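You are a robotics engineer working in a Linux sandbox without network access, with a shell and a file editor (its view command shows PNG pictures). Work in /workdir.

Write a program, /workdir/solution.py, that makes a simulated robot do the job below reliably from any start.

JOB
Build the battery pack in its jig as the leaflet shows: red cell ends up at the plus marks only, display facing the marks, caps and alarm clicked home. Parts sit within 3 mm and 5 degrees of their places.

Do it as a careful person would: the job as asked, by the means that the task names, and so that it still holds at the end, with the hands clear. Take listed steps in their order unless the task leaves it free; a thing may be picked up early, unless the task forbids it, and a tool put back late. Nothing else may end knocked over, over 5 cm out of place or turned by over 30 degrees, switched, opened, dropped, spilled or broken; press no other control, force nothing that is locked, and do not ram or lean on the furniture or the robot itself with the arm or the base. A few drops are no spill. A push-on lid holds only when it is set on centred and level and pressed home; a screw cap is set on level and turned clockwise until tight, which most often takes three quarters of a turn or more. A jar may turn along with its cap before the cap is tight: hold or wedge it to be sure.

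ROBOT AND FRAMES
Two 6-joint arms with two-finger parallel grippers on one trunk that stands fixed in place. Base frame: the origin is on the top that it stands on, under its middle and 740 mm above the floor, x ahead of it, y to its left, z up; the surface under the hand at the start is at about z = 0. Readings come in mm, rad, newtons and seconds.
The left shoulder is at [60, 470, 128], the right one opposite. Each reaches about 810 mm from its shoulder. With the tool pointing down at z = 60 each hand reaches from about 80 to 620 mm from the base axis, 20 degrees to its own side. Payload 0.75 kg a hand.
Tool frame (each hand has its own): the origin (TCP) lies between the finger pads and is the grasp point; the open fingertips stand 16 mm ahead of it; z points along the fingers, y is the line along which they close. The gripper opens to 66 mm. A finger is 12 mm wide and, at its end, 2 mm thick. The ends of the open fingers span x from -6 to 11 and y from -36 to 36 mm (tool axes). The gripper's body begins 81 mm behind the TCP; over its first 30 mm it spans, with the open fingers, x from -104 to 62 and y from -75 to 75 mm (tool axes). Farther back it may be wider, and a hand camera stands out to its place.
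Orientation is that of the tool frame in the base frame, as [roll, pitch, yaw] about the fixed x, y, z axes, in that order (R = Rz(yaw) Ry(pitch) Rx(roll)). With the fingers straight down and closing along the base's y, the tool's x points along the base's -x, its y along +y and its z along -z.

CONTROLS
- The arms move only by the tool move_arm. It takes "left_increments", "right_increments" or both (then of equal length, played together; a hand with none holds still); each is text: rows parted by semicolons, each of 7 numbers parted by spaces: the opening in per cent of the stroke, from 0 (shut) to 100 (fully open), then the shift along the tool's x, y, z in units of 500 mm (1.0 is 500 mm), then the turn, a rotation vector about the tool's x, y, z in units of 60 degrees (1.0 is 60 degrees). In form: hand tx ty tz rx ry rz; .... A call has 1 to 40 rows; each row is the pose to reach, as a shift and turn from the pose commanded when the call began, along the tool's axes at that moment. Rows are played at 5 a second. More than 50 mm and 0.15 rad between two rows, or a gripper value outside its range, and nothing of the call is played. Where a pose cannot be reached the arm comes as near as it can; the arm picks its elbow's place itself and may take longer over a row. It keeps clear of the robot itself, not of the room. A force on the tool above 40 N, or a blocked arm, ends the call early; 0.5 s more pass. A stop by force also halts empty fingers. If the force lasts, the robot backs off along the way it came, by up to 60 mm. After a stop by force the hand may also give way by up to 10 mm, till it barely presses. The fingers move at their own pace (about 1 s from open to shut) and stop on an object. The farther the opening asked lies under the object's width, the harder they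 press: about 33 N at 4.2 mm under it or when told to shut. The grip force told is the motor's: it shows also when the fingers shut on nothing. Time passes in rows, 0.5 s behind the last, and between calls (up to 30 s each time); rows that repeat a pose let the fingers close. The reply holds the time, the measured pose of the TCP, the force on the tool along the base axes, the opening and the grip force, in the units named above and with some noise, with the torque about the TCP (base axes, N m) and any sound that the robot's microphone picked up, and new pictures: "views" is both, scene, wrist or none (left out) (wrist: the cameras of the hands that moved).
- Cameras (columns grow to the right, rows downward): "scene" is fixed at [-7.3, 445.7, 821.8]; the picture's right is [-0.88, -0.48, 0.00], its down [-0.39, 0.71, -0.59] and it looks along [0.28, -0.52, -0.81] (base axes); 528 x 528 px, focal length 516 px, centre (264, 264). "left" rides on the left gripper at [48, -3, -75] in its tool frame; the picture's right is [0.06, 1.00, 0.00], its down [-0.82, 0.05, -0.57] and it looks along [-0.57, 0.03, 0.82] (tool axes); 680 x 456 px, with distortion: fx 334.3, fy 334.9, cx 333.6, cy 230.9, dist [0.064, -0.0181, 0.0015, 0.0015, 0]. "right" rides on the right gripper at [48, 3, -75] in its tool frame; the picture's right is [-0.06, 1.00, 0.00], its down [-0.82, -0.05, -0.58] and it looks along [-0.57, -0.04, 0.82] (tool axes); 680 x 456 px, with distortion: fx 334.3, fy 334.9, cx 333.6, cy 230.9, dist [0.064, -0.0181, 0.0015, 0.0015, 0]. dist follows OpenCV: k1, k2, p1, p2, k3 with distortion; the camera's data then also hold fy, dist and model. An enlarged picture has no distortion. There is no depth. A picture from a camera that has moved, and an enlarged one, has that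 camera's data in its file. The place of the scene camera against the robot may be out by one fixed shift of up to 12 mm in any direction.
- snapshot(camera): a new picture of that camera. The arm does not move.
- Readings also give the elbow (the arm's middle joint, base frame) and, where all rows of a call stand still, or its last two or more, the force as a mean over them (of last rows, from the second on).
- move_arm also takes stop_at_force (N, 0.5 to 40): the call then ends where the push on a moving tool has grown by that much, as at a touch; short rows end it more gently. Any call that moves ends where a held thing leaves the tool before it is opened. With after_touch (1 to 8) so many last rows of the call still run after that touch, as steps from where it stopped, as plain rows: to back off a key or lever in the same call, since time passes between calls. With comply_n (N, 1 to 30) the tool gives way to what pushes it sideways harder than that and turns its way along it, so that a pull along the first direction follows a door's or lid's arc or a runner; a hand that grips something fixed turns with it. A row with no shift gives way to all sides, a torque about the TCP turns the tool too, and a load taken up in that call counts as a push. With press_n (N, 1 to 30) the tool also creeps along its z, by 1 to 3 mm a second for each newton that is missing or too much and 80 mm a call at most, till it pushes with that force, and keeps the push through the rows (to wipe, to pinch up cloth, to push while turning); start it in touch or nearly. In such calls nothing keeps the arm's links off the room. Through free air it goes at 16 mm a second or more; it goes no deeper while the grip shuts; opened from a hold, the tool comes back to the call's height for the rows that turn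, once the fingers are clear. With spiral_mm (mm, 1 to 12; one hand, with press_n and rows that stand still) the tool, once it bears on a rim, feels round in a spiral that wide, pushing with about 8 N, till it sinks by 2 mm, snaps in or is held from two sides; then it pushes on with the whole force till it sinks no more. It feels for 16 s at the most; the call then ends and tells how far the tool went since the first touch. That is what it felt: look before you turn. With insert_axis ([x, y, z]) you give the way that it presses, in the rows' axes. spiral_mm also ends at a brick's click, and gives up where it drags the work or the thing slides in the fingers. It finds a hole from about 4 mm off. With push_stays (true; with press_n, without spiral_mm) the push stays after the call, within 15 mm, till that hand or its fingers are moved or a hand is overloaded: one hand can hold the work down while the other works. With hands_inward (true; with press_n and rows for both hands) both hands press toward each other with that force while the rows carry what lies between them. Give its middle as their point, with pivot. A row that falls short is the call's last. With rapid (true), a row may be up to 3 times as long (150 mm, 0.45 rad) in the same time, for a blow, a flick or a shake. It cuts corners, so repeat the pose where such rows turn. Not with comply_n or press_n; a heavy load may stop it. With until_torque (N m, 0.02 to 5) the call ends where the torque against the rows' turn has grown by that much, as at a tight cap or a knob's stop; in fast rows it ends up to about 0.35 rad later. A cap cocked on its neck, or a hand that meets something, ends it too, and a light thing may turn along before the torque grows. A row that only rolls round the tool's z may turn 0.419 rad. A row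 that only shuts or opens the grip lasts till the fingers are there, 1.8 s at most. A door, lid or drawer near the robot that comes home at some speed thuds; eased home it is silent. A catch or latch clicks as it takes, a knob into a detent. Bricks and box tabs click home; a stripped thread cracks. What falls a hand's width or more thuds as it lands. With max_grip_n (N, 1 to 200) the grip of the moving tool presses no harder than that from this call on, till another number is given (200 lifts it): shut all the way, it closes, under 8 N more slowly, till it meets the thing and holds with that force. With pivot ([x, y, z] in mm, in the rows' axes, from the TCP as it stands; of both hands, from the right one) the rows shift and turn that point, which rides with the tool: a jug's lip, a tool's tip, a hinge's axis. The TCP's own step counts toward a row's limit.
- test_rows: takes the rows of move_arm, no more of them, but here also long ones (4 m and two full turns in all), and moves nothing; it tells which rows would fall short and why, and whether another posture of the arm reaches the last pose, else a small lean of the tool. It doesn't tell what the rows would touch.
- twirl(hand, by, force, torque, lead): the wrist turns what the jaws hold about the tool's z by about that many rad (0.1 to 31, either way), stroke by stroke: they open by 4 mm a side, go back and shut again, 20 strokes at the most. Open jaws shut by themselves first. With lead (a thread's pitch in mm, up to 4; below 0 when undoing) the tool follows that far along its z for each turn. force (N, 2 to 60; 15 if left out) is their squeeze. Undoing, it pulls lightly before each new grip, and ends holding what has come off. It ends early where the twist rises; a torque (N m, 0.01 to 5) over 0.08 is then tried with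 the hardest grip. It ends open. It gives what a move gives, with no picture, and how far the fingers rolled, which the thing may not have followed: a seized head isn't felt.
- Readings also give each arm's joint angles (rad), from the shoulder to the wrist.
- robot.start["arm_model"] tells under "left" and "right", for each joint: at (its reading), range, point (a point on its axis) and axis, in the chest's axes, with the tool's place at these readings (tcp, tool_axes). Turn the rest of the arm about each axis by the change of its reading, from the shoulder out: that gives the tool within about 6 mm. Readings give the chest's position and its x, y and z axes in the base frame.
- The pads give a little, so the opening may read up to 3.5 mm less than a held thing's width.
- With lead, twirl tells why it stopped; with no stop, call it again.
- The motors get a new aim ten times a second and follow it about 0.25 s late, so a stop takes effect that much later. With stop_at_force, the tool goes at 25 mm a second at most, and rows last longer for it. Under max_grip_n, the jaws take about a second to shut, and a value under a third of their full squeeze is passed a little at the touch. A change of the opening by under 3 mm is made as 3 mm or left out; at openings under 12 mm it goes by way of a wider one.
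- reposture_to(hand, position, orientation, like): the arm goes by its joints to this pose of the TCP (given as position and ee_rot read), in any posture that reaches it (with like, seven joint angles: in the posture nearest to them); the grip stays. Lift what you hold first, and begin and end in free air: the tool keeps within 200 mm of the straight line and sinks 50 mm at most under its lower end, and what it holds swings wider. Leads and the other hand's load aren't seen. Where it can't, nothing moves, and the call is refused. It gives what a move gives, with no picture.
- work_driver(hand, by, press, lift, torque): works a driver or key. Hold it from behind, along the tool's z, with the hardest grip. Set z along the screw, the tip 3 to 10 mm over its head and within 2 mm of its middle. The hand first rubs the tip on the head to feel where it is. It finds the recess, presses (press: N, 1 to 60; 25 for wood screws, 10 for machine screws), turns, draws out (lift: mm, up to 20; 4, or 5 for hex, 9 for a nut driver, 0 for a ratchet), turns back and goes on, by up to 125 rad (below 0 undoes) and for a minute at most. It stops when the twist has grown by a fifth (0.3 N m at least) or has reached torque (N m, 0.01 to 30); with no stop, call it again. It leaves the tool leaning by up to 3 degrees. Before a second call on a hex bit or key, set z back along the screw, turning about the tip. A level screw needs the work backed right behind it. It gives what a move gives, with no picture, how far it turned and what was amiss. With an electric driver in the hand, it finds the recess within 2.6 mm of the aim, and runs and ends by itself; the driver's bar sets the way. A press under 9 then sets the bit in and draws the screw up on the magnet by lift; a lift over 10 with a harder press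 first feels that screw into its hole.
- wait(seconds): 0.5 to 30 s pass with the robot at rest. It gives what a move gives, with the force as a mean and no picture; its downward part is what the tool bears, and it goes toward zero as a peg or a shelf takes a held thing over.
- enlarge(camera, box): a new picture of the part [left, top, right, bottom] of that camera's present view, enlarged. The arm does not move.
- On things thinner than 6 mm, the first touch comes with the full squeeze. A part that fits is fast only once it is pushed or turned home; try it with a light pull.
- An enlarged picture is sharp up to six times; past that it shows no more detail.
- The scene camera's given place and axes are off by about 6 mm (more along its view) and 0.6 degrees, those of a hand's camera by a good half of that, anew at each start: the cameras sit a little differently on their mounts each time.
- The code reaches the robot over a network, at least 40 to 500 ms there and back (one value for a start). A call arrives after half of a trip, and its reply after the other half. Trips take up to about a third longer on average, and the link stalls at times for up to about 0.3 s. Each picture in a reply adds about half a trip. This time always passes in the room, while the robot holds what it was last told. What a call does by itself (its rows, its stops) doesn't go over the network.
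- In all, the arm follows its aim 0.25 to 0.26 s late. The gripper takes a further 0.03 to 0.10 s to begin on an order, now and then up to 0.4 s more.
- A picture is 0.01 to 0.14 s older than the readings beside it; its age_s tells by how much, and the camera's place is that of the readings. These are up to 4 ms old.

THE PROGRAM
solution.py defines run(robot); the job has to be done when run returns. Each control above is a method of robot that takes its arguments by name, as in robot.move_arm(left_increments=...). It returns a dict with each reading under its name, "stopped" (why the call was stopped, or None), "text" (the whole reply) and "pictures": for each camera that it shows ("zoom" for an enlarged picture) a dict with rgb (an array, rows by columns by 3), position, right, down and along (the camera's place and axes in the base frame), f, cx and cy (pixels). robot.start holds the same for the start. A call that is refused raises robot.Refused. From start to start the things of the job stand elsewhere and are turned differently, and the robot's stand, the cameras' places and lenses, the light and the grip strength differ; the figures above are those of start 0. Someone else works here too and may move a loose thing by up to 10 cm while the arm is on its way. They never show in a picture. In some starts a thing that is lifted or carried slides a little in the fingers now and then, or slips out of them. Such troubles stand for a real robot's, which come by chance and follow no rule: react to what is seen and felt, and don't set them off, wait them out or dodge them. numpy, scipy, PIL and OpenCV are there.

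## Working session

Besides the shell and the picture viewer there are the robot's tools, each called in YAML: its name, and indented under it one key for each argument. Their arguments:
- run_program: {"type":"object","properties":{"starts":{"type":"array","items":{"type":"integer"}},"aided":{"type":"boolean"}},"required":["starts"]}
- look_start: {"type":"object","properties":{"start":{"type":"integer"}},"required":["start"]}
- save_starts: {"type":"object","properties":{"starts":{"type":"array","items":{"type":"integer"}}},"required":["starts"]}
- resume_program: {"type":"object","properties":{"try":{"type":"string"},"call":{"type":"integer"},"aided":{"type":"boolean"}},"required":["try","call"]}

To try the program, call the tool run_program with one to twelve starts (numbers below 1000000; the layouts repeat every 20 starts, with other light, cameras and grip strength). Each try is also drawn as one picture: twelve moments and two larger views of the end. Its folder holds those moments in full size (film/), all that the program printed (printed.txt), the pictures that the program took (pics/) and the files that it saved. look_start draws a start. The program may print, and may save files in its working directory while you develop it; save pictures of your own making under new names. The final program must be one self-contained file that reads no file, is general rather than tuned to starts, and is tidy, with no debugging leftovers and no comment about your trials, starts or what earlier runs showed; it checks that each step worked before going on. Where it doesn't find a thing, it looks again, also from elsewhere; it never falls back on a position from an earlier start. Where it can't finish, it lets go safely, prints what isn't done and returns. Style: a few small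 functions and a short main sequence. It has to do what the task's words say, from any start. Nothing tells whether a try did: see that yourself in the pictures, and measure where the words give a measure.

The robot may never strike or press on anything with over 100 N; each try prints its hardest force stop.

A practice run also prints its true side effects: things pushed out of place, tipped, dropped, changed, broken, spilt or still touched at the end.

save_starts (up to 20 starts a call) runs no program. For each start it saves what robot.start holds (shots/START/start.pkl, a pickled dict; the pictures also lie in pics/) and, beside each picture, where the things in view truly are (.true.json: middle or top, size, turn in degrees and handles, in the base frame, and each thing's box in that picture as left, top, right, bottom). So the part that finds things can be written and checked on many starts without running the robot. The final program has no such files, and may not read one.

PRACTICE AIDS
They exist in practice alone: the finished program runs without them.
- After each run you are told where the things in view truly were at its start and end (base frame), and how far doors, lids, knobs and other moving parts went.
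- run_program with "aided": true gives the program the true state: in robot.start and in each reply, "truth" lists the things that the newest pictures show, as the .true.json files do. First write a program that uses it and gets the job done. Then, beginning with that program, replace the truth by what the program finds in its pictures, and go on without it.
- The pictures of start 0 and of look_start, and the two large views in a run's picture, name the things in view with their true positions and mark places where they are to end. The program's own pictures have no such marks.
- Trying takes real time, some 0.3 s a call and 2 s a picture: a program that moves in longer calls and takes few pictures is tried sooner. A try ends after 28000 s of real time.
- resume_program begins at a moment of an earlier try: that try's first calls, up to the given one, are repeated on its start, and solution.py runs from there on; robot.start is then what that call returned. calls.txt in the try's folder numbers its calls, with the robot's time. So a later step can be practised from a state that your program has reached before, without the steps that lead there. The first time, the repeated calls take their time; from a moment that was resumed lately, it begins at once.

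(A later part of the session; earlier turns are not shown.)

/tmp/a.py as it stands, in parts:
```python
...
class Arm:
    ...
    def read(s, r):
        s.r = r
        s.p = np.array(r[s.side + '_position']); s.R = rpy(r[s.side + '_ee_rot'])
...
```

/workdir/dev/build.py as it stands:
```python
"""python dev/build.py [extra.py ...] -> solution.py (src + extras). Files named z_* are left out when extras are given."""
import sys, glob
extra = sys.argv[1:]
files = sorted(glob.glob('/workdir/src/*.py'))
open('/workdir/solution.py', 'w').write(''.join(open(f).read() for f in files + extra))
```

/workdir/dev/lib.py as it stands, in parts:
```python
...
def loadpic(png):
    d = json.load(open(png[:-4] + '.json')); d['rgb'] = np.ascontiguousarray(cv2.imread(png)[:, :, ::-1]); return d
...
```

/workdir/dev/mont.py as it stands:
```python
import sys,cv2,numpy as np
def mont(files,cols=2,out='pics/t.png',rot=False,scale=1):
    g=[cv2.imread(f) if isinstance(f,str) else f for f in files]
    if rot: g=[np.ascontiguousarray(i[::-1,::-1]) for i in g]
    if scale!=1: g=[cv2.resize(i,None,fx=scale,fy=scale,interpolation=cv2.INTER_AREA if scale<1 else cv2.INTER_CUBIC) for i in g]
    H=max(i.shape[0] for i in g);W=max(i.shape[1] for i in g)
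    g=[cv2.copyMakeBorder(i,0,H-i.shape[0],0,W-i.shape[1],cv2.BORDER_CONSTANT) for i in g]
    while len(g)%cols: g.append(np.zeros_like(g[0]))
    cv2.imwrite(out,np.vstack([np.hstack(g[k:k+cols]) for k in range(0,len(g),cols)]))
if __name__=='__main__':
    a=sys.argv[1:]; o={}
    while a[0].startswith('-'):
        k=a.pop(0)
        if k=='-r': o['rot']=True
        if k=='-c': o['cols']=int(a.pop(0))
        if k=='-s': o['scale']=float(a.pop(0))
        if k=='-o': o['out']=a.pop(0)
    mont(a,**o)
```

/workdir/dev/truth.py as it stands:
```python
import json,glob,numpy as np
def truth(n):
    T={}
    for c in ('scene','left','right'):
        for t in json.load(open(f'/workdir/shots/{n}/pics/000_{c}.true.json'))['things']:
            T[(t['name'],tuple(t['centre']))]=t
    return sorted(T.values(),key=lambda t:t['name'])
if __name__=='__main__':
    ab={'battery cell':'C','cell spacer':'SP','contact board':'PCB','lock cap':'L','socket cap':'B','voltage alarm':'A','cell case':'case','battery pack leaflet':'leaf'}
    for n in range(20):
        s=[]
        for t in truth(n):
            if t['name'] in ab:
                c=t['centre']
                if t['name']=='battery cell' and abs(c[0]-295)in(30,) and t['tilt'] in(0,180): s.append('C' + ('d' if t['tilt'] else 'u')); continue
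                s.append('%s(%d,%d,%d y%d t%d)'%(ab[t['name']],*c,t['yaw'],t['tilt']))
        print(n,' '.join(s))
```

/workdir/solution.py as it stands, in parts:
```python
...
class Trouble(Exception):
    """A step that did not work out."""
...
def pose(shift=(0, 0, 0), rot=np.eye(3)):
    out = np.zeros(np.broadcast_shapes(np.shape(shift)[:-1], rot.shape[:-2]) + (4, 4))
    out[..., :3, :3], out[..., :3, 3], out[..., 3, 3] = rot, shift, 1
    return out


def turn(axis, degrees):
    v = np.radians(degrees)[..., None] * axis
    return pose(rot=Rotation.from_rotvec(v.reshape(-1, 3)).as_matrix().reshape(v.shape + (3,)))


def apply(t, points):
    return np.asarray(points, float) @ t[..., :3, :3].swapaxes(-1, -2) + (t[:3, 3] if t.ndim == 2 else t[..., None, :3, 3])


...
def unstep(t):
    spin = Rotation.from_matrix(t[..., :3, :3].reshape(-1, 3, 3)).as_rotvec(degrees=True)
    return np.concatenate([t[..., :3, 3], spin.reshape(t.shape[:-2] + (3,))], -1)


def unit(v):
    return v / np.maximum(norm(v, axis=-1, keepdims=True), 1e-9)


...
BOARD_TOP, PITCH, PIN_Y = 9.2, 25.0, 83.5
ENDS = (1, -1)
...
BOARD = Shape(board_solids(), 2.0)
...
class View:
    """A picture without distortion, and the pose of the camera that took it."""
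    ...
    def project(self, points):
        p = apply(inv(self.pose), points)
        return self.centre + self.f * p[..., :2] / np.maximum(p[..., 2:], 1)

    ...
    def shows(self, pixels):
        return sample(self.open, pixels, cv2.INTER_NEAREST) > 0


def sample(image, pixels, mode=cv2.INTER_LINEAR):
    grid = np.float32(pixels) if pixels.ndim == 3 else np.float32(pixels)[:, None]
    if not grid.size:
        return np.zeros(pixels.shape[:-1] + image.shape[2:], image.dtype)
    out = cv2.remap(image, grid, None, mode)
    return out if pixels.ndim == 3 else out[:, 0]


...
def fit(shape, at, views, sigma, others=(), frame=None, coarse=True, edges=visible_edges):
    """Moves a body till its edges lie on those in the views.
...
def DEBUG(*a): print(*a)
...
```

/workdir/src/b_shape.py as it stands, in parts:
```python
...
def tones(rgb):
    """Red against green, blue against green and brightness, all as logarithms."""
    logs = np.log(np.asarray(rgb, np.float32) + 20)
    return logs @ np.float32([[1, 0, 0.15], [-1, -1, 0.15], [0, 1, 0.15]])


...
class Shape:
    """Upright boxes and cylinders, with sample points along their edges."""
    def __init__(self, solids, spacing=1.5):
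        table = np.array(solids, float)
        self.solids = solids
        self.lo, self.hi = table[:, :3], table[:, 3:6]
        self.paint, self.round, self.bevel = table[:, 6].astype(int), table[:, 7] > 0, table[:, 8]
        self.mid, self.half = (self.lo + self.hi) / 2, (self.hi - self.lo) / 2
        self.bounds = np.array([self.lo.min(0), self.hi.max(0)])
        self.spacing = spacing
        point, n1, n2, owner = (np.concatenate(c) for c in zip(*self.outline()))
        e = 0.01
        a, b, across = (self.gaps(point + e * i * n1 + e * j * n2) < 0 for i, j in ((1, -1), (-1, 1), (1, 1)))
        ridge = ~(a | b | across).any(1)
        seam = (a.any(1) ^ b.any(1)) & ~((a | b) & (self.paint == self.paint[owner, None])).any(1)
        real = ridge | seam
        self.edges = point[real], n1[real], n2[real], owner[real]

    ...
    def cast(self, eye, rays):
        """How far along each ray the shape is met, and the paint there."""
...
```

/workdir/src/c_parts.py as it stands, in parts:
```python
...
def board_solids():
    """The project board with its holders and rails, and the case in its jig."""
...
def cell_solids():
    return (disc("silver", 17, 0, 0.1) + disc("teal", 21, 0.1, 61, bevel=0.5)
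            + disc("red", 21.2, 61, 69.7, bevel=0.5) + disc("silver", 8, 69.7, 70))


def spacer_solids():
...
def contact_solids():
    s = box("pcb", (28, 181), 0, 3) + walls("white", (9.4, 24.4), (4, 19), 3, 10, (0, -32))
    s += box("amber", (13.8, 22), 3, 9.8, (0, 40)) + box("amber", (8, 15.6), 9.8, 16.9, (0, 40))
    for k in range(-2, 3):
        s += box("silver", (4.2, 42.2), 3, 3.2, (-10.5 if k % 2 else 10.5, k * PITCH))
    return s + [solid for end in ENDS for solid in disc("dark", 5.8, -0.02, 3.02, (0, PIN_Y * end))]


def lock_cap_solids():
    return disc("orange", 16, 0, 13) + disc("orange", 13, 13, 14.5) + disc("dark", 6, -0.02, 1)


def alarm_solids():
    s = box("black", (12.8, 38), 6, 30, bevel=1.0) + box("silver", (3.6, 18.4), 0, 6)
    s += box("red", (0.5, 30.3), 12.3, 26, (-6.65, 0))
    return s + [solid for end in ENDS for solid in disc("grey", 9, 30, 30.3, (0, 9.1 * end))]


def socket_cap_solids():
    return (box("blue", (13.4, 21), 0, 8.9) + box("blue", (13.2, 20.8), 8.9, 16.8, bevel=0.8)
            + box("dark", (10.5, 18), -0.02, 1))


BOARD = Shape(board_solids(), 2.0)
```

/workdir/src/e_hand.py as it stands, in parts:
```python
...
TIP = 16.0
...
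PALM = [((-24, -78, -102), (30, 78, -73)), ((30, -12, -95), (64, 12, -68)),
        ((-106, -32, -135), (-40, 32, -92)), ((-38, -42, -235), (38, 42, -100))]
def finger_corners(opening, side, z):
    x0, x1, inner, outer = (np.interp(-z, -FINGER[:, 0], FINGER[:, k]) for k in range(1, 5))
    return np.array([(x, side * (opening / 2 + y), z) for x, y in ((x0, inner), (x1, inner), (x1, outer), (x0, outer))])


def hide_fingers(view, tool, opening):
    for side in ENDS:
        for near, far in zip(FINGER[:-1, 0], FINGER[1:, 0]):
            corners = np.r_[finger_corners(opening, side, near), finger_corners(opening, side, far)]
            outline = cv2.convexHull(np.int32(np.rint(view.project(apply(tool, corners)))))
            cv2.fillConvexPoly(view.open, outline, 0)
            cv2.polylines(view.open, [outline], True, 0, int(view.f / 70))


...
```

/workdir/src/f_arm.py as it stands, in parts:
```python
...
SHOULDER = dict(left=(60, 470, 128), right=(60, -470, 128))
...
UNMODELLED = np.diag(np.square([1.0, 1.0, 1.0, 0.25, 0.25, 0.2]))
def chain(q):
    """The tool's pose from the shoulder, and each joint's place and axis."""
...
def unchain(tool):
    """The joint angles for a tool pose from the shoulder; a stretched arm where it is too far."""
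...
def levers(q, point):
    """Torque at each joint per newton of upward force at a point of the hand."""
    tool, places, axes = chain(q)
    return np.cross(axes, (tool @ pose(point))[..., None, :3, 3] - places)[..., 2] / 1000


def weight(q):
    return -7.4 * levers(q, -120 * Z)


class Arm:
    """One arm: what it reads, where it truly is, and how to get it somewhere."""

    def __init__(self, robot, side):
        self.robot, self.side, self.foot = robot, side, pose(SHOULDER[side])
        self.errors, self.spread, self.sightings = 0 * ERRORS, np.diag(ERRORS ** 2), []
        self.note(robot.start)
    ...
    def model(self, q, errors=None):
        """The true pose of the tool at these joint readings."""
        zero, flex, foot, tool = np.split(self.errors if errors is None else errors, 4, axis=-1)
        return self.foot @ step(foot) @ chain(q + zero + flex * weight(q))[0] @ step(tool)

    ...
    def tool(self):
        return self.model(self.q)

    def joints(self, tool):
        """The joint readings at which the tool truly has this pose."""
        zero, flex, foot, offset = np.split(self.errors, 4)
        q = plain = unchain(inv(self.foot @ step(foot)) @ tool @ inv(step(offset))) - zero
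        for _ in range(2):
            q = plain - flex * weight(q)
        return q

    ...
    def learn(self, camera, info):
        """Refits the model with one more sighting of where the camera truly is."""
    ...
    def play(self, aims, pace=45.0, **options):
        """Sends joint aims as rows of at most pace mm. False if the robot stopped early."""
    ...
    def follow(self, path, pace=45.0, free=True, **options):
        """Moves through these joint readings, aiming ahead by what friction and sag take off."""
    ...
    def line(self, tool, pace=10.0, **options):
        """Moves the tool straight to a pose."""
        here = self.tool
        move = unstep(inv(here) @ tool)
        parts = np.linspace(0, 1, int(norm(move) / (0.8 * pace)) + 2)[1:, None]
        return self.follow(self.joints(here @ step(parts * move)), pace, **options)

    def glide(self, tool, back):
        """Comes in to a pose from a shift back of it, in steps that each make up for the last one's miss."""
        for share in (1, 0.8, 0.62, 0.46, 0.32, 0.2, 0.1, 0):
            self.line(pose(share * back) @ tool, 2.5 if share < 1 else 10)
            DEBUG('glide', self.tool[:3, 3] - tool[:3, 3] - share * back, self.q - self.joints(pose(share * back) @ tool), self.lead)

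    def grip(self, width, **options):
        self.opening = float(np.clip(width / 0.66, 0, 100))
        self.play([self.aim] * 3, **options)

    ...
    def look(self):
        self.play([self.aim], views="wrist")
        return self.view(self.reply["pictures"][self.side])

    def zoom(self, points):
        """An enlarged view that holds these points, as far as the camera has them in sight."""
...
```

run_program:
  starts: [0]

```text
start 0: the program ran to its end; ended at 521 s after 346 calls; force stops 0; side effects: none; picture: runs/010_start0/film.png
truly, at the start (base frame, mm): battery cell middle [265.0, 207.0, 44.0], turned -90.0 degrees; battery cell middle [265.0, 117.0, 44.0], turned -65.0 degrees; battery cell middle [397.0, 176.0, 44.0], turned 27.0 degrees; battery cell middle [265.0, 162.0, 44.0], turned -15.0 degrees; battery cell middle [379.0, 113.0, 44.0], turned 44.0 degrees; battery cell middle [325.0, 207.0, 44.0], turned 35.0 degrees; cell spacer middle [165.0, 83.0, 8.0], turned 80.0 degrees; contact board middle [423.0, -137.0, 27.0], turned -90.0 degrees; lock cap middle [201.0, -141.0, 16.0], turned 89.0 degrees; lock cap middle [210.0, -204.0, 16.0], turned 16.0 degrees; socket cap middle [258.0, -297.0, 16.0], turned 159.0 degrees; voltage alarm middle [285.0, -215.0, 25.0], turned -90.0 degrees; cell case middle [282.0, -25.0, 52.0], turned -90.0 degrees; green project board middle [327.0, -25.0, 12.0], turned -90.0 degrees; battery pack leaflet middle [599.0, 0.0, 133.0], turned -98.0 degrees; blue club t-shirt middle [342.0, 426.0, 39.0], its own corners (two of the hem, then the upper outer ends) [[347.0, 507.0, 6.0], [365.0, 431.0, 5.0], [244.0, 410.0, 5.0], [415.0, 487.0, 7.0]], the middle of its top edge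 [289.0, 334.0, 6.0], 17% lying open
truly, at the end (base frame, mm): battery cell middle [265.0, 207.0, 44.0], turned -90.0 degrees; battery cell middle [265.0, 117.0, 44.0], turned -65.0 degrees; battery cell middle [397.0, 176.0, 44.0], turned 27.0 degrees; battery cell middle [265.0, 162.0, 44.0], turned -15.0 degrees; battery cell middle [379.0, 113.0, 44.0], turned 44.0 degrees; battery cell middle [325.0, 207.0, 44.0], turned 35.0 degrees; cell spacer middle [165.0, 83.0, 8.0], turned 80.0 degrees; contact board middle [423.0, -137.0, 27.0], turned -90.0 degrees; lock cap middle [201.0, -141.0, 16.0], turned 89.0 degrees; lock cap middle [210.0, -204.0, 16.0], turned 16.0 degrees; socket cap middle [258.0, -297.0, 16.0], turned 159.0 degrees; voltage alarm middle [285.0, -215.0, 25.0], turned -90.0 degrees; cell case middle [282.0, -25.0, 52.0], turned -90.0 degrees; green project board middle [327.0, -25.0, 12.0], turned -90.0 degrees; landing pad middle [307.0, -463.0, 24.0], its own corners [[316.0, -469.0, 1.0], [233.0, -375.0, 10.0], [296.0, -412.0, 90.0], [411.0, -577.0, 1.0]], 19% lying open; battery pack leaflet middle [599.0, 0.0, 133.0], turned -98.0 degrees
(282, -85, 130)
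1 [0.7 0.6 1.7 0.6 0.5 1.7 0.6 0.5 0.5 0.4 0.3 0.9] z 0.9 [ 0.09 -0.4   0.01]
2 [1.6 0.7 0.5 0.1 0.4 0.2 0.1 0.3 0.3 0.4 0.2 0.1] z 1.4 [ 0.09 -0.34 -0.1 ]
3 [0.4 0.4 0.5 0.6 0.7 0.4 0.4 1.  0.5 0.7 0.6 0.8] z -2.6 [ 0.03  0.11 -0.39]
4 [0.3 0.3 0.3 0.4 0.7 0.6 0.4 0.4 0.8 0.7 0.9 0.8] z 0.4 [-0.03 -0.4  -0.1 ]
(282, -25, 130)
1 [0.6 0.4 0.6 0.7 0.7 0.3 1.  1.  1.  1.2 0.6 0.5] z 3.0 [-0.38 -0.17  0.21]
2 [1.1 0.5 0.5 0.4 0.4 0.7 0.5 0.5 0.5 0.3 0.3 0.4] z 1.7 [ 0.09 -0.   -0.21]
3 [0.2 0.5 0.8 0.7 0.7 1.  0.7 0.5 0.6 0.6 0.5 0.1] z 0.6 [-0.44 -0.17 -0.21]
4 [0.1 0.  0.1 0.7 0.5 0.4 0.2 0.1 0.3 0.7 0.7 1.3] z -3.4 [-0.49 -0.23 -0.09]
(282, -57, 135)
1 [0.5 0.5 0.9 1.  1.  1.1 0.7 0.5 0.6 1.6 1.8 0.8] z 3.0 [-0.34 -0.41  0.02]
2 [0.5 0.6 0.1 0.1 0.1 0.2 0.4 0.4 0.2 0.2 0.1 0.4] z 1.3 [ 0.04 -0.01  0.2 ]
3 [0.3 0.  0.1 0.7 0.4 0.5 0.5 0.2 0.3 0.5 0.2 0.3] z -0.1 [-0.19 -0.29 -0.16]
4 [1.1 0.7 0.9 0.7 0.4 0.9 0.6 0.  0.  0.4 0.4 0.7] z 2.8 [-0.21 -0.01 -0.2 ]
(150, -200, 50)
1 [0.5 0.7 1.1 0.8 0.6 0.7 0.7 0.4 0.2 0.4 0.4 0.4] z 0.1 [-0.21 -0.11 -0.14]
2 [0.1 0.2 0.5 0.6 0.7 0.3 0.2 0.4 0.4 0.1 0.5 1. ] z -1.1 [0.09 0.   0.32]
3 [0.6 0.4 0.6 0.4 1.1 0.8 0.9 0.7 1.7 0.9 0.6 0.5] z -0.1 [-0.21 -0.17 -0.08]
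4 [0.7 0.8 0.6 0.3 0.5 0.3 0.5 0.6 0.2 0.3 0.5 0.6] z -0.5 [-0.09 -0.11 -0.03]
(282, -85, 130)
1 [1.1 0.7 0.9 0.4 0.5 0.1 1.  0.5 1.  0.7 0.7 0.8] z -0.1 [ 0.13 -0.1   0.2 ]
2 [0.2 0.3 0.2 0.1 0.1 0.4 0.2 0.4 0.2 0.1 0.5 0.2] z 5.2 [-0.09 -0.38  0.25]
3 [0.9 0.9 1.1 0.5 0.7 0.7 0.6 0.6 0.6 1.6 1.7 0.6] z -1.7 [-0.05 -0.21  0.09]
4 [0.2 0.7 0.5 0.1 0.1 0.5 0.5 0.4 0.6 0.6 0.6 0.7] z -2.0 [-0.11 -0.5  -0.17]
(282, 30, 130)
1 [0.2 0.9 1.5 1.7 1.2 0.1 0.6 0.8 1.8 1.5 1.4 0.8] z -1.0 [ 0.09 -0.11 -0.1 ]
2 [0.  0.6 0.6 0.3 0.3 0.3 0.4 0.4 0.2 0.4 0.1 0.4] z 4.6 [ 0.61  0.4  -0.28]
3 [0.6 0.8 0.6 0.7 0.7 0.9 0.7 1.  1.  0.7 0.6 0.6] z -0.8 [-0.21  0.11 -0.22]
4 [1.3 0.3 0.3 0.3 0.2 0.  0.9 0.2 0.3 0.7 0.7 0.1] z 0.9 [ 0.09  0.4  -0.22]
1 [0.67 0.66 1.17 0.96 0.81 0.89 0.8  0.66 1.   1.09 1.03 0.72]
2 [0.82 0.53 0.46 0.32 0.4  0.39 0.32 0.41 0.34 0.29 0.33 0.5 ]
3 [0.56 0.57 0.7  0.63 0.75 0.75 0.68 0.74 0.92 0.91 0.85 0.54]
4 [0.76 0.55 0.52 0.47 0.44 0.54 0.55 0.36 0.46 0.6  0.66 0.8 ]
```

```bash
cd /workdir
python - <<'E'
s=open('src/f_arm.py').read()
a=s.index('    def glide(self'); b=s.index('    def grip(self')
s=s[:a]+'''    def nudge(self, shift, rows=2, **options):
        """Shifts the aim along the base axes, whatever the arm meets."""
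        aim = chain(self.aim)[0]
        return self.play(unchain(pose(np.linspace(0, 1, rows + 1)[1:, None] * shift) @ aim), **options)

    def creep(self, tool, point, stride=1.0):
        """Sinks to a pose in short steps that steer a point of the hand onto its plumb line. Gives the miss."""
        for _ in range(int((self.tool[2, 3] - tool[2, 3] + 9) / stride)):
            miss = apply(self.tool, point) - apply(tool, point)
            if miss[2] < stride / 2 or not self.nudge(np.r_[np.clip(-0.7 * miss[:2], -1.5, 1.5), -stride]):
                break
        return apply(self.tool, point) - apply(tool, point)

'''+s[b:]
s=s.replace('''def weight(q):
    return -7.4 * levers(q, -120 * Z)
''','''def weight(q):
    return -7.4 * levers(q, -120 * Z)


def strain(q):
    """How awkward a posture is: near a joint's stop, stretched, or with a straight wrist."""
    easy = np.array([[-150, -80, 62, -70, 50, -140], [150, 55, 150, 70, 108, 140]])
    worst = np.array([[-170, -100, 36, -130, 18, -168], [170, 67, 172, 130, 121, 168]])
    return (20 * np.maximum((q[..., None, :] - easy) / (worst - easy), 0) ** 4).sum((-1, -2))
''')
open('src/f_arm.py','w').write(s)
s=open('src/b_shape.py').read()
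s=s.replace('''        self.spacing = spacing
''','''        self.corners = np.array(np.meshgrid(*self.bounds.T)).reshape(3, -1).T
        self.spacing = spacing
''')
open('src/b_shape.py','w').write(s)
s=open('src/e_hand.py').read()
s=s.replace('''def hide_fingers(''','''def hand_points(opening):
    """Points on the outside of the hand, and how much room each should have."""
    fingers = np.concatenate([finger_corners(opening, side, z) for side in ENDS for z in (TIP, 8, -2, -18, -38, -60)])
    palm = np.concatenate([np.array(np.meshgrid(*(np.linspace(a, b, int((b - a) / 40) + 2) for a, b in zip(lo, hi))))
                           .reshape(3, -1).T for lo, hi in PALM])
    points = np.r_[fingers, palm]
    return points, np.interp(-points[:, 2], [-TIP, 70], [0.7, 6])


def hide_fingers(''')
open('src/e_hand.py','w').write(s)
E
cat > src/g_bench.py <<'E'


# ---------------------------------------------------------------- the bench as a map of heights

GRID = np.stack(np.meshgrid(np.arange(-100, 760, 2.0), np.arange(-640, 640, 2.0), [0], indexing="ij"), -1)[:, :, 0]


def spot(points):
    """The map's indices under these points."""
    index = np.clip((points[..., :2] - GRID[0, 0, :2]) / 2 + 0.5, 0, np.array(GRID.shape[:2]) - 1).astype(int)
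    return index[..., 0], index[..., 1]


def widen(image, mm):
    return cv2.dilate(image, cv2.getStructuringElement(cv2.MORPH_ELLIPSE, (2 * (mm // 2) + 1,) * 2))


def relief(bodies):
    top = np.zeros(GRID.shape[:2], np.float32)
    for shape, at in bodies:
        i, j = spot(apply(at, shape.corners))
        patch = np.s_[i.min():i.max() + 1, j.min():j.max() + 1]
        eye = at[:3, 3] + 1e6 * Z
        far = shape.cast(apply(inv(at), eye), unit(GRID[patch].reshape(-1, 3) - eye) @ at[:3, :3])[0]
        top[patch] = np.maximum(top[patch], eye[2] - far.reshape(top[patch].shape))
    return top


class Bench:
    """All that is known: both arms, the board, the parts, and where other things stand."""

    def __init__(self, robot):
        self.robot, self.arms = robot, [Arm(robot, side) for side in SHOULDER]
        self.board, self.parts, self.clutter = None, [], relief([])

    def bodies(self, but=None):
        known = [(part.kind.shape, part.at) for part in self.parts if part is not but and part.at is not None]
        return known if but is BOARD or self.board is None else known + [(BOARD, self.board)]

    def heights(self, but=None):
        return np.maximum(self.clutter, relief(self.bodies(but)))


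def hand_cost(arm, tools, opening, heights):
    """How unwise each tool pose is, for the joints and for what the hand would come near."""
    points, room = hand_points(opening)
    cost = strain(arm.joints(tools))
    good = cost < 60
    points = apply(tools[good], points)
    under = spot(points)
    touch = (widen(heights, 2)[under] + room - points[..., 2]).max(1)
    near = (widen(heights, 8)[under] + 3.5 * room - points[..., 2]).max(1)
    cost[good] += 15 * np.sqrt(np.maximum(touch, 0)) + 0.4 * np.clip(near, 0, 15)
    return np.where(good, cost, 1e3)


def travel(bench, arm, tool, held=None):
    """Takes the tool to a pose by its joints, rising over whatever is in the way."""
    for other in bench.arms:
        if other is not arm and norm(other.tool[:3, 3] - parking(other)[:3, 3]) > 60:
            carry(bench, other, parking(other))
    carry(bench, arm, tool, held)


def parking(arm):
    side = np.sign(arm.foot[1, 3])
    return arm.foot @ turn(Z, -15 * side) @ pose((230, 0, 170)) @ turn(Y, 180)


def carry(bench, arm, tool, held=None):
    ends = np.array([arm.q, arm.joints(tool)])
    tools = arm.model(np.linspace(*ends, int(np.ptp(ends, axis=0).max() / 2.5) + 2))
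    points = hand_points(arm.width)[0]
    if held is not None:
        points = np.r_[points, apply(held.in_hand, held.kind.shape.edges[0][::7])]
    points = apply(tools, points)
    rise = (widen(bench.heights(held), 20)[spot(points)] + 18 - points[..., 2]).max(1)
    rise = maximum_filter1d(np.maximum(rise, 0), 5)
    tools = pose(np.maximum(rise, gaussian_filter1d(rise, 2))[:, None] * Z) @ tools
    path = arm.joints(tools)
    path[:, 2] = np.maximum(path[:, 2], 28)
    moved = (rise[0] < 3 or arm.line(arm.model(path[0]), 15)) and arm.follow([*path[2:-1:2], path[-1]])
    if not (moved and (rise[-1] < 3 or arm.line(tool, 15))):
        raise Trouble("the arm was stopped on its way")


def vantage(bench, arm, point, distance, wish):
    """A tool pose near the wished turn from which the camera has a clear view of the point, and its cost."""
    yaw, lean, tip = np.meshgrid(np.arange(-180, 180, 15), np.arange(-45, 46, 15), np.arange(-30, 31, 15))
    turns = (wish @ turn(Z, yaw) @ turn(Y, lean) @ turn(X, tip)).reshape(-1, 4, 4)
    tools = pose(point) @ turns @ pose(-arm.mount[:3, 3] - distance * apply(turn(Y, -18), Z))
    heights = bench.heights()
    sight = point + np.linspace(22, distance, 60)[:, None] * unit((tools @ arm.mount)[:, None, :3, 3] - point)
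    cost = hand_cost(arm, tools, 66, heights + 15) + 20 * (heights[spot(sight)] > sight[..., 2]).any(1)
    cost += (norm(unstep(inv(wish) @ turns)[:, 3:], axis=1) / 25) ** 2
    return tools[cost.argmin()], cost.min()
E
cat > src/h_see.py <<'E'


# ---------------------------------------------------------------- finding the board

def table_tones(view, z=0.0):
    """The picture laid onto the map, and where on the map it shows anything."""
    pixels = view.project(GRID + z * Z)
    return tones(sample(view.soft, pixels)), view.shows(pixels)


def find_board(view):
    """The board's pose in a picture, and the share of its edges that was found."""
    tone, shown = table_tones(view, BOARD_TOP)
    green = shown & (tone[..., 0] < -0.14) & (tone[..., 1] < -0.02)
    evidence = np.float32(green - 0.5 * (shown & (tone[..., 0] > 0.05) & (tone[..., 1] < -0.12)))[::2, ::2]
    around = np.stack(np.mgrid[-80:81, -80:81, 0:1], -1)[:, :, 0] * 4.0
    found = []
    for yaw in range(0, 180, 3):
        inside = (np.abs(apply(turn(Z, -yaw), around)) <= BOARD.half[0] + Z).all(2)
        cover = cv2.filter2D(evidence, -1, np.float32(inside), borderType=cv2.BORDER_CONSTANT)
        found.append((cover.max(), yaw, GRID[::2, ::2].reshape(-1, 3)[cover.argmax()]))
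    _, yaw, middle = max(found, key=lambda f: f[0])
    fits = []
    for flip in (0, 180):
        at = pose(middle) @ turn(Z, yaw + flip) @ pose(-BOARD.mid[0] * X)
        for sigma in ([15, 15, 6, 0.5, 0.5, 3], [4, 4, 4, 0.4, 0.4, 1]):
            at, share, _ = fit(BOARD, at, [view], sigma)
        fits.append((pose(at[:3, 3] * (1, 1, 0)) @ turn(Z, np.degrees(np.arctan2(at[1, 0], at[0, 0]))), share))
    return max(fits, key=lambda f: f[1])


def sight_board(bench, arm):
    """Takes a picture, and learns from the board in it where the arm truly is."""
    view, doubt = arm.look(), arm.doubt()
    best = None, 0.0, None
    for _ in range(3):
        at = fit(BOARD, bench.board, [view], 1.5 * doubt, bench.bodies(BOARD), view.pose)[0]
        best = max(best, fit(BOARD, at, [view], 6 * UNMODELLED, bench.bodies(BOARD), view.pose), key=lambda f: f[1])
        if best[1] > 0.45:
            break
    at, share, info = best
    DEBUG(arm.side, 'share %.2f' % share, unstep(inv(view.pose) @ bench.board @ inv(at) @ view.pose) if share else '', np.sqrt(np.diag(doubt)))
    if share > 0.33:
        arm.learn(bench.board @ inv(at) @ view.pose, info)
    return view, arm.q


def survey(bench):
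    """Pictures of the whole bench from both hands."""
    views = []
    for arm in bench.arms:
        side, taken = np.sign(arm.foot[1, 3]), []
        for x, y, yaw, lean in ((-10, 90, 0, 0), (-50, 60, -70, -15), (-110, 90, -160, 0),
                                (-150, 130, -20, 10), (-50, 190, 70, 0)):
            point = apply(bench.board, BOARD.mid[0]) + (x, side * y, 0)
            travel(bench, arm, vantage(bench, arm, point, 330, turn(Z, side * yaw) @ turn(Y, 180 + lean))[0])
            taken.append(sight_board(bench, arm))
        for view, q in taken:
            view.pose = arm.model(q) @ arm.mount
            views.append(view)
    return views
E
cat > /tmp/t.py <<'E'
exec(open('/workdir/dev/lib.py').read())
from truth import truth
for n in range(20):
    v=View(loadpic(f'/workdir/shots/{n}/pics/000_scene.png')); t=time.time(); at,sh=find_board(v)
    c=[t for t in truth(n) if t['name']=='cell case'][0]['centre']
    print(n,unstep(at)-np.r_[c[:2],0,0,0,0],'%.2f %.1fs'%(sh,time.time()-t))
E
python /tmp/t.py
```

```text
0 [-8.49 -2.08  0.    0.    0.   -0.3 ] 0.61 1.1s
1 [11.18 -9.35  0.    0.    0.    0.02] 0.48 0.9s
2 [8.91 7.34 0.   0.   0.   0.2 ] 0.58 0.9s
3 [-5.41 -0.49  0.    0.    0.   -0.35] 0.47 0.9s
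4 [13.12  4.07  0.    0.    0.   -0.56] 0.62 0.9s
5 [  3.34 -15.42   0.     0.     0.    -0.78] 0.57 0.9s
6 [-3.13  0.79  0.    0.    0.   -0.3 ] 0.65 1.0s
7 [-3.06  8.55  0.    0.    0.    0.26] 0.29 0.8s
8 [-5.44  2.62  0.    0.    0.    0.01] 0.54 1.0s
9 [ 1.67 -9.32  0.    0.    0.   -0.01] 0.57 1.0s
10 [ 2.95 10.5   0.    0.    0.    0.57] 0.65 0.9s
11 [-11.19   4.06   0.     0.     0.     0.29] 0.69 0.9s
12 [-2.01  7.97  0.    0.    0.    0.77] 0.63 0.9s
13 [ 3.32 10.25  0.    0.    0.    0.45] 0.55 0.9s
14 [11.55 -5.6   0.    0.    0.    0.02] 0.56 0.9s
15 [4.15 1.52 0.   0.   0.   0.43] 0.29 0.8s
16 [ 6.06 -2.36  0.    0.    0.    0.33] 0.55 0.9s
17 [ 1.46 11.27  0.    0.    0.   -0.07] 0.53 0.9s
18 [-6.5  14.89  0.    0.    0.    0.11] 0.62 0.9s
19 [ 7.26 -8.26  0.    0.    0.   -0.43] 0.62 0.9s
```

```bash
cd /workdir; df -h . | tail -1; python - <<'E'
s=open('src/c_parts.py').read()
s=s.replace('''BOARD = Shape(board_solids(), 2.0)
''','''class Kind:
    """A kind of part: its shape, the ways it can lie, and the ways it can be pinched.

    lies are its turns about y at rest. folds is in how many turns about z it looks the same.
    A pinch is (point, closing axis, width, cost). The part meets its seat entry mm above home.
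    """

    def __init__(self, name, solids, count, lies, folds, pinches, entry, clicks=False):
        self.name, self.shape, self.count = name, Shape(solids), count
        self.pinches, self.entry, self.clicks = pinches, entry, clicks
        self.twins = turn(Z, np.arange(folds) * 360 / folds)
        self.middle = self.shape.bounds[1, 2] / 2 * Z
        turns = turn(Y, np.array(lies)) @ pose(-self.middle)
        self.rests = pose(-apply(turns, self.shape.corners)[..., 2].min(1)[:, None] * Z) @ turns


class Part:
    def __init__(self, kind, at):
        self.kind, self.at, self.in_hand, self.seat = kind, at, None, None

    @property
    def middle(self):
        return apply(self.at, self.kind.middle)


BOARD = Shape(board_solids(), 2.0)
CELL = Kind("cell", cell_solids(), 6, (0, 180, 90), 24, [(z * Z, Y, 21, 0) for z in (14, 24, 35, 46, 56)], 27)
SPACER = Kind("spacer", spacer_solids(), 1, (0,), 2, [(6 * Z, X, 28, 0)], 27.5)
CONTACT = Kind("contact board", contact_solids(), 1, (0,), 1, [(1.5 * Z, X, 28, 0)], 11.5)
LOCK_CAP = Kind("lock cap", lock_cap_solids(), 2, (0, 180, 90), 24, [(7.25 * Z, Y, 16, 0)], 8.5, True)
ALARM = Kind("alarm", alarm_solids(), 1, (0, 90, -90, 180), 1, [(21 * Z, X, 12.8, 0), (19 * Z, Y, 38, 1)], 6, True)
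SOCKET_CAP = Kind("socket cap", socket_cap_solids(), 1, (0, 90, 180), 2, [(9 * Z, X, 13.4, 0), (9 * Z, Y, 21, 0)], 7, True)
KINDS = (CELL, SPACER, CONTACT, LOCK_CAP, ALARM, SOCKET_CAP)
''')
open('src/c_parts.py','w').write(s)
s=open('src/h_see.py').read()
s+='''

def find_clutter(bench, views):
    """Heights to keep off: wherever no view shows the bare table, rising towards the inside."""
    board = np.uint8(relief([(BOARD, bench.board)]) > 0)
    rim = widen(board, 80) > widen(board, 20)
    bare, seen = widen(board, 10) > 0, board < 0
    for view in views:
        tone, shown = table_tones(view)
        if (shown & rim).sum() > 500:
            off = tone - np.median(tone[shown & rim], axis=0)
            bare |= shown & (norm(off[..., :2], axis=2) < 0.13) & (np.abs(off[..., 2] + 0.1) < 0.25)
            seen |= shown
    other = cv2.morphologyEx(cv2.medianBlur(np.uint8(seen & ~bare), 5), cv2.MORPH_OPEN, widen(np.pad(np.uint8([[1]]), 11), 22))
    depth = 2 * cv2.distanceTransform(widen(other, 4), cv2.DIST_L2, 3)
    return np.minimum(np.minimum(5 * depth, 100 + depth), 200)
'''
open('src/h_see.py','w').write(s)
E
cat > dev/dbg.py <<'E'


import pickle, time
np.set_printoptions(precision=2, suppress=True, linewidth=170)
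def DEBUG(*a): print(*a)
def pack(v):
    return dict(png=cv2.imencode('.png', np.dstack([v.rgb, v.open]))[1], f=v.f, centre=v.centre, pose=v.pose)
def unpack(d):
    im = cv2.imdecode(d['png'], cv2.IMREAD_UNCHANGED)
    v = View(dict(rgb=np.ascontiguousarray(im[..., :3]), f=d['f'], cx=d['centre'][0] + .5, cy=d['centre'][1] + .5), d['pose']); v.open = np.ascontiguousarray(im[..., 3])
    return v
class Spy:
    def __init__(s, robot): s.robot, s.start, s.Refused, s.truth = robot, robot.start, robot.Refused, {}; s.keep(robot.start)
    def keep(s, r):
        for t in r.get('truth') or []: s.truth[(t['name'], tuple(t['centre']))] = t
        if r.get('truth'): s.last = r['truth']
        return r
    def __getattr__(s, k): return lambda **kw: s.keep(getattr(s.robot, k)(**kw))
E
cat > dev/x2.py <<'E'
def run(robot):
    robot = Spy(robot); bench = Bench(robot)
    bench.board, share = find_board(View(robot.start['pictures']['scene']))
    views = survey(bench); bench.clutter = find_clutter(bench, views)
    T = list(robot.truth.values()); case = [t for t in T if t['name'] == 'cell case'][0]
    W = bench.board @ pose((-case['centre'][0], -case['centre'][1], 0))
    for t in T:
        if t['name'] == 'battery cell' and t['tilt'] in (0, 180): bench.parts.append(Part(CELL, W @ pose(np.array(t['centre']) - 35 * Z)))
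    out = dict(board=bench.board, W=W, truth=T, survey=[pack(v) for v in views], close=[], clutter=bench.clutter, errors=[a.errors for a in bench.arms], mounts=[a.mount for a in bench.arms])
    names = ('battery cell', 'cell spacer', 'contact board', 'lock cap', 'socket cap', 'voltage alarm')
    todo = [t for t in T if t['name'] in names and not (t['name'] == 'battery cell' and t['tilt'] != 90)]
    for t in sorted(todo, key=lambda t: t['centre'][1]):
        p = apply(W, t['centre']); arm = bench.arms[int(p[1] < 0)]; big = max(t['size']) / 2; vs = []
        base = np.degrees(np.arctan2(*(p - arm.foot[:3, 3])[1::-1]))
        for yaw in (-90, 90):
            tool, cost = vantage(bench, arm, p, 190 + big * 0.6, turn(Z, base + yaw) @ turn(Y, 180 - 20))
            travel(bench, arm, tool); full = arm.look()
            vs.append(pack(arm.zoom(p + (big + 12) * np.r_[np.eye(3), -np.eye(3)] * (1, 1, 0.3 if big > 50 else 1))))
        out['close'].append(dict(t=t, views=vs)); 
    pickle.dump(out, open('data.pkl', 'wb'))
E
python dev/build.py dev/dbg.py dev/x2.py
```

```text
/dev/vda        252G  1.8G   80G   3% /
```

run_program:
  starts: [2,4]
  aided: true

```text
start 2: the program ran to its end; ended at 242 s after 87 calls; force stops 0; side effects: none; picture: runs/011_start2/film.png
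truly, at the start (base frame, mm): battery cell middle [208.0, 220.0, 44.0], turned 58.0 degrees; battery cell middle [265.0, 117.0, 44.0], turned -65.0 degrees; battery cell middle [386.0, 155.0, 44.0], turned 147.0 degrees; battery cell middle [265.0, 162.0, 44.0], turned -15.0 degrees; battery cell middle [376.0, 105.0, 44.0], turned -15.0 degrees; battery cell middle [325.0, 207.0, 44.0], turned 35.0 degrees; cell spacer middle [363.0, -137.0, 26.0], turned -90.0 degrees; contact board middle [177.0, -72.0, 12.0], turned 94.0 degrees; lock cap middle [280.0, -173.0, 16.0], turned 93.0 degrees; lock cap middle [182.0, -213.0, 8.0], turned -94.0 degrees; socket cap middle [102.0, -209.0, 7.0], turned -26.0 degrees; voltage alarm middle [314.0, -191.0, 16.0], turned 64.0 degrees; cell case middle [282.0, -25.0, 52.0], turned -90.0 degrees; green project board middle [327.0, -25.0, 12.0], turned -90.0 degrees; blue club t-shirt middle [342.0, 426.0, 39.0], its own corners (two of the hem, then the upper outer ends) [[347.0, 507.0, 6.0], [365.0, 431.0, 5.0], [244.0, 410.0, 5.0], [415.0, 487.0, 7.0]], the middle of its top edge [289.0, 334.0, 6.0], 17% lying open; battery pack leaflet middle [588.0, -16.0, 133.0], turned -87.0 degrees
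truly, at the end (base frame, mm): battery cell middle [208.0, 220.0, 44.0], turned 58.0 degrees; battery cell middle [265.0, 117.0, 44.0], turned -65.0 degrees; battery cell middle [386.0, 155.0, 44.0], turned 147.0 degrees; battery cell middle [265.0, 162.0, 44.0], turned -15.0 degrees; battery cell middle [376.0, 105.0, 44.0], turned -15.0 degrees; battery cell middle [325.0, 207.0, 44.0], turned 35.0 degrees; cell spacer middle [363.0, -137.0, 26.0], turned -90.0 degrees; contact board middle [177.0, -72.0, 12.0], turned 94.0 degrees; lock cap middle [280.0, -173.0, 16.0], turned 93.0 degrees; lock cap middle [182.0, -213.0, 8.0], turned -94.0 degrees; socket cap middle [102.0, -209.0, 7.0], turned -26.0 degrees; voltage alarm middle [314.0, -191.0, 16.0], turned 64.0 degrees; cell case middle [282.0, -25.0, 52.0], turned -90.0 degrees; green project board middle [327.0, -25.0, 12.0], turned -90.0 degrees; blue club t-shirt middle [342.0, 426.0, 39.0], its own corners (two of the hem, then the upper outer ends) [[347.0, 507.0, 6.0], [365.0, 431.0, 5.0], [244.0, 410.0, 5.0], [415.0, 487.0, 7.0]], the middle of its top edge [289.0, 334.0, 6.0], 17% lying open; shirt tub middle [332.0, 435.0, 43.0], turned 180.0 degrees
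left share 0.53 [ 7.49  3.86 -1.03  2.78 -0.82 -3.8 ] [17.98 23.98 26.84  3.06  4.35  4.08]
left share 0.65 [ 4.28 -3.53 -0.61 -0.53 -0.24 -0.84] [4.4  5.53 3.39 0.83 0.64 0.72]
left share 0.60 [-0.63 -3.94 -1.64 -0.73 -0.15 -0.13] [3.58 4.04 2.5  0.92 0.72 0.57]
left share 0.62 [ 1.37  0.17 -0.84  0.07 -0.17 -0.14] [1.52 1.61 1.4  0.38 0.4  0.3 ]
left share 0.57 [ 0.81 -0.69  0.04 -0.09 -0.19 -0.23] [1.73 1.58 1.32 0.37 0.34 0.26]
right share 0.46 [ 9.62  4.38 12.67 -5.83 -2.15 -6.7 ] [18.17 22.74 25.41  3.13  4.3   4.06]
right share 0.60 [-4.44 -5.19  1.54  0.1   0.41 -0.11] [4.32 5.44 3.9  0.76 0.55 0.65]
right share 0.56 [0.96 0.88 0.77 0.12 0.14 0.2 ] [3.57 3.91 3.03 0.93 0.75 0.58]
right share 0.67 [ 0.67 -1.57 -1.29 -0.26  0.3   0.08] [1.58 1.72 1.49 0.42 0.46 0.35]
right share 0.61 [-0.88 -1.19  0.53 -0.37  0.25  0.18] [1.77 1.56 1.34 0.37 0.35 0.26]

start 4: the program ran to its end; ended at 259 s after 98 calls; force stops 0; side effects: none; picture: runs/011_start4/film.png
truly, at the start (base frame, mm): battery cell middle [302.0, 286.0, 10.0], turned 0.0 degrees; battery cell middle [265.0, 117.0, 44.0], turned -65.0 degrees; battery cell middle [427.0, 152.0, 44.0], turned -140.0 degrees; battery cell middle [265.0, 162.0, 44.0], turned -15.0 degrees; battery cell middle [405.0, 67.0, 44.0], turned -178.0 degrees; battery cell middle [325.0, 207.0, 44.0], turned 35.0 degrees; cell spacer middle [136.0, -144.0, 8.0], turned -122.0 degrees; contact board middle [392.0, -61.0, 25.0], turned -63.0 degrees; lock cap middle [244.0, -82.0, 16.0], turned -3.0 degrees; lock cap middle [252.0, -151.0, 16.0], turned 99.0 degrees; socket cap middle [137.0, -298.0, 7.0], turned 70.0 degrees; voltage alarm middle [285.0, -215.0, 25.0], turned -90.0 degrees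; cell case middle [282.0, -25.0, 52.0], turned -90.0 degrees; green project board middle [327.0, -25.0, 12.0], turned -90.0 degrees; battery pack leaflet middle [592.0, -34.0, 133.0], turned -95.0 degrees; blue club t-shirt middle [342.0, 428.0, 39.0], its own corners (two of the hem, then the upper outer ends) [[347.0, 509.0, 6.0], [365.0, 433.0, 5.0], [244.0, 412.0, 5.0], [415.0, 488.0, 7.0]], the middle of its top edge [289.0, 336.0, 6.0], 17% lying open
truly, at the end (base frame, mm): battery cell middle [302.0, 286.0, 10.0], turned 0.0 degrees; battery cell middle [265.0, 117.0, 44.0], turned -65.0 degrees; battery cell middle [427.0, 152.0, 44.0], turned -140.0 degrees; battery cell middle [265.0, 162.0, 44.0], turned -15.0 degrees; battery cell middle [405.0, 67.0, 44.0], turned -178.0 degrees; battery cell middle [325.0, 207.0, 44.0], turned 35.0 degrees; cell spacer middle [136.0, -144.0, 8.0], turned -122.0 degrees; contact board middle [392.0, -61.0, 25.0], turned -63.0 degrees; lock cap middle [244.0, -82.0, 16.0], turned -3.0 degrees; lock cap middle [252.0, -151.0, 16.0], turned 99.0 degrees; socket cap middle [137.0, -298.0, 7.0], turned 70.0 degrees; voltage alarm middle [285.0, -215.0, 25.0], turned -90.0 degrees; blue club t-shirt middle [342.0, 428.0, 39.0], its own corners (two of the hem, then the upper outer ends) [[347.0, 509.0, 6.0], [365.0, 433.0, 5.0], [244.0, 412.0, 5.0], [415.0, 488.0, 7.0]], the middle of its top edge [289.0, 336.0, 6.0], 17% lying open; shirt tub middle [332.0, 437.0, 43.0], turned 180.0 degrees; cell case middle [282.0, -25.0, 52.0], turned -90.0 degrees; landing pad middle [307.0, -463.0, 24.0], its own corners [[316.0, -469.0, 1.0], [233.0, -375.0, 10.0], [296.0, -412.0, 90.0], [411.0, -577.0, 1.0]], 19% lying open
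left share 0.53 [ 2.6   7.65  3.98  0.42 -1.19 -2.  ] [18.15 24.   27.    3.07  4.37  4.07]
left share 0.67 [ 8.43 -6.12 -0.32 -0.8  -0.78 -0.81] [4.43 5.81 3.51 0.8  0.62 0.71]
left share 0.62 [-2.12 -2.96 -1.79 -0.19  0.1   0.19] [3.65 3.93 2.64 0.92 0.74 0.58]
left share 0.63 [ 1.29  1.35 -0.29  0.26 -0.24 -0.11] [1.56 1.61 1.4  0.38 0.42 0.31]
left share 0.58 [ 0.62 -0.35  0.59  0.04 -0.11 -0.05] [1.74 1.55 1.32 0.36 0.34 0.26]
right share 0.56 [ 7.81  1.82  4.43 -0.81  1.08  1.99] [18.14 22.53 25.33  3.17  4.28  4.06]
right share 0.57 [-2.67 -3.28  0.73  0.12  0.17  0.27] [4.46 5.45 3.66 0.81 0.6  0.67]
right share 0.60 [ 2.14 -0.49 -0.41 -0.13 -0.07  0.06] [3.51 3.88 2.6  0.95 0.72 0.56]
right share 0.70 [-0.82  0.44 -2.25  0.27  0.43  0.14] [1.5  1.66 1.45 0.39 0.43 0.31]
right share 0.59 [ 1.57 -0.6   0.27 -0.27 -0.29 -0.09] [1.83 1.55 1.32 0.36 0.35 0.26]
```

```bash
cd /workdir; sed -i "s#^np.set_printoptions.*#exec(open('/workdir/dev/dbg.py').read())#" dev/lib.py; cat > /tmp/t.py <<'E'
exec(open('/workdir/dev/lib.py').read())
d=pickle.load(open('runs/011_start4/data.pkl','rb'))
vs=[unpack(v) for v in d['survey']]
cl=cv2.applyColorMap(np.uint8(np.maximum(d['clutter'],relief([(BOARD,d['board'])]))[::-1,::-1]*1.25),cv2.COLORMAP_JET)
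mont([v.rgb[::-1,::-1,::-1] for v in vs]+[cl],cols=3,out='pics/t.png',scale=0.75)
mont([unpack(v).rgb[::-1,::-1,::-1] for c in d['close'] for v in c['views']],cols=4,out='pics/u.png',scale=0.5)
E
python /tmp/t.py
```

```text
(no output)
```

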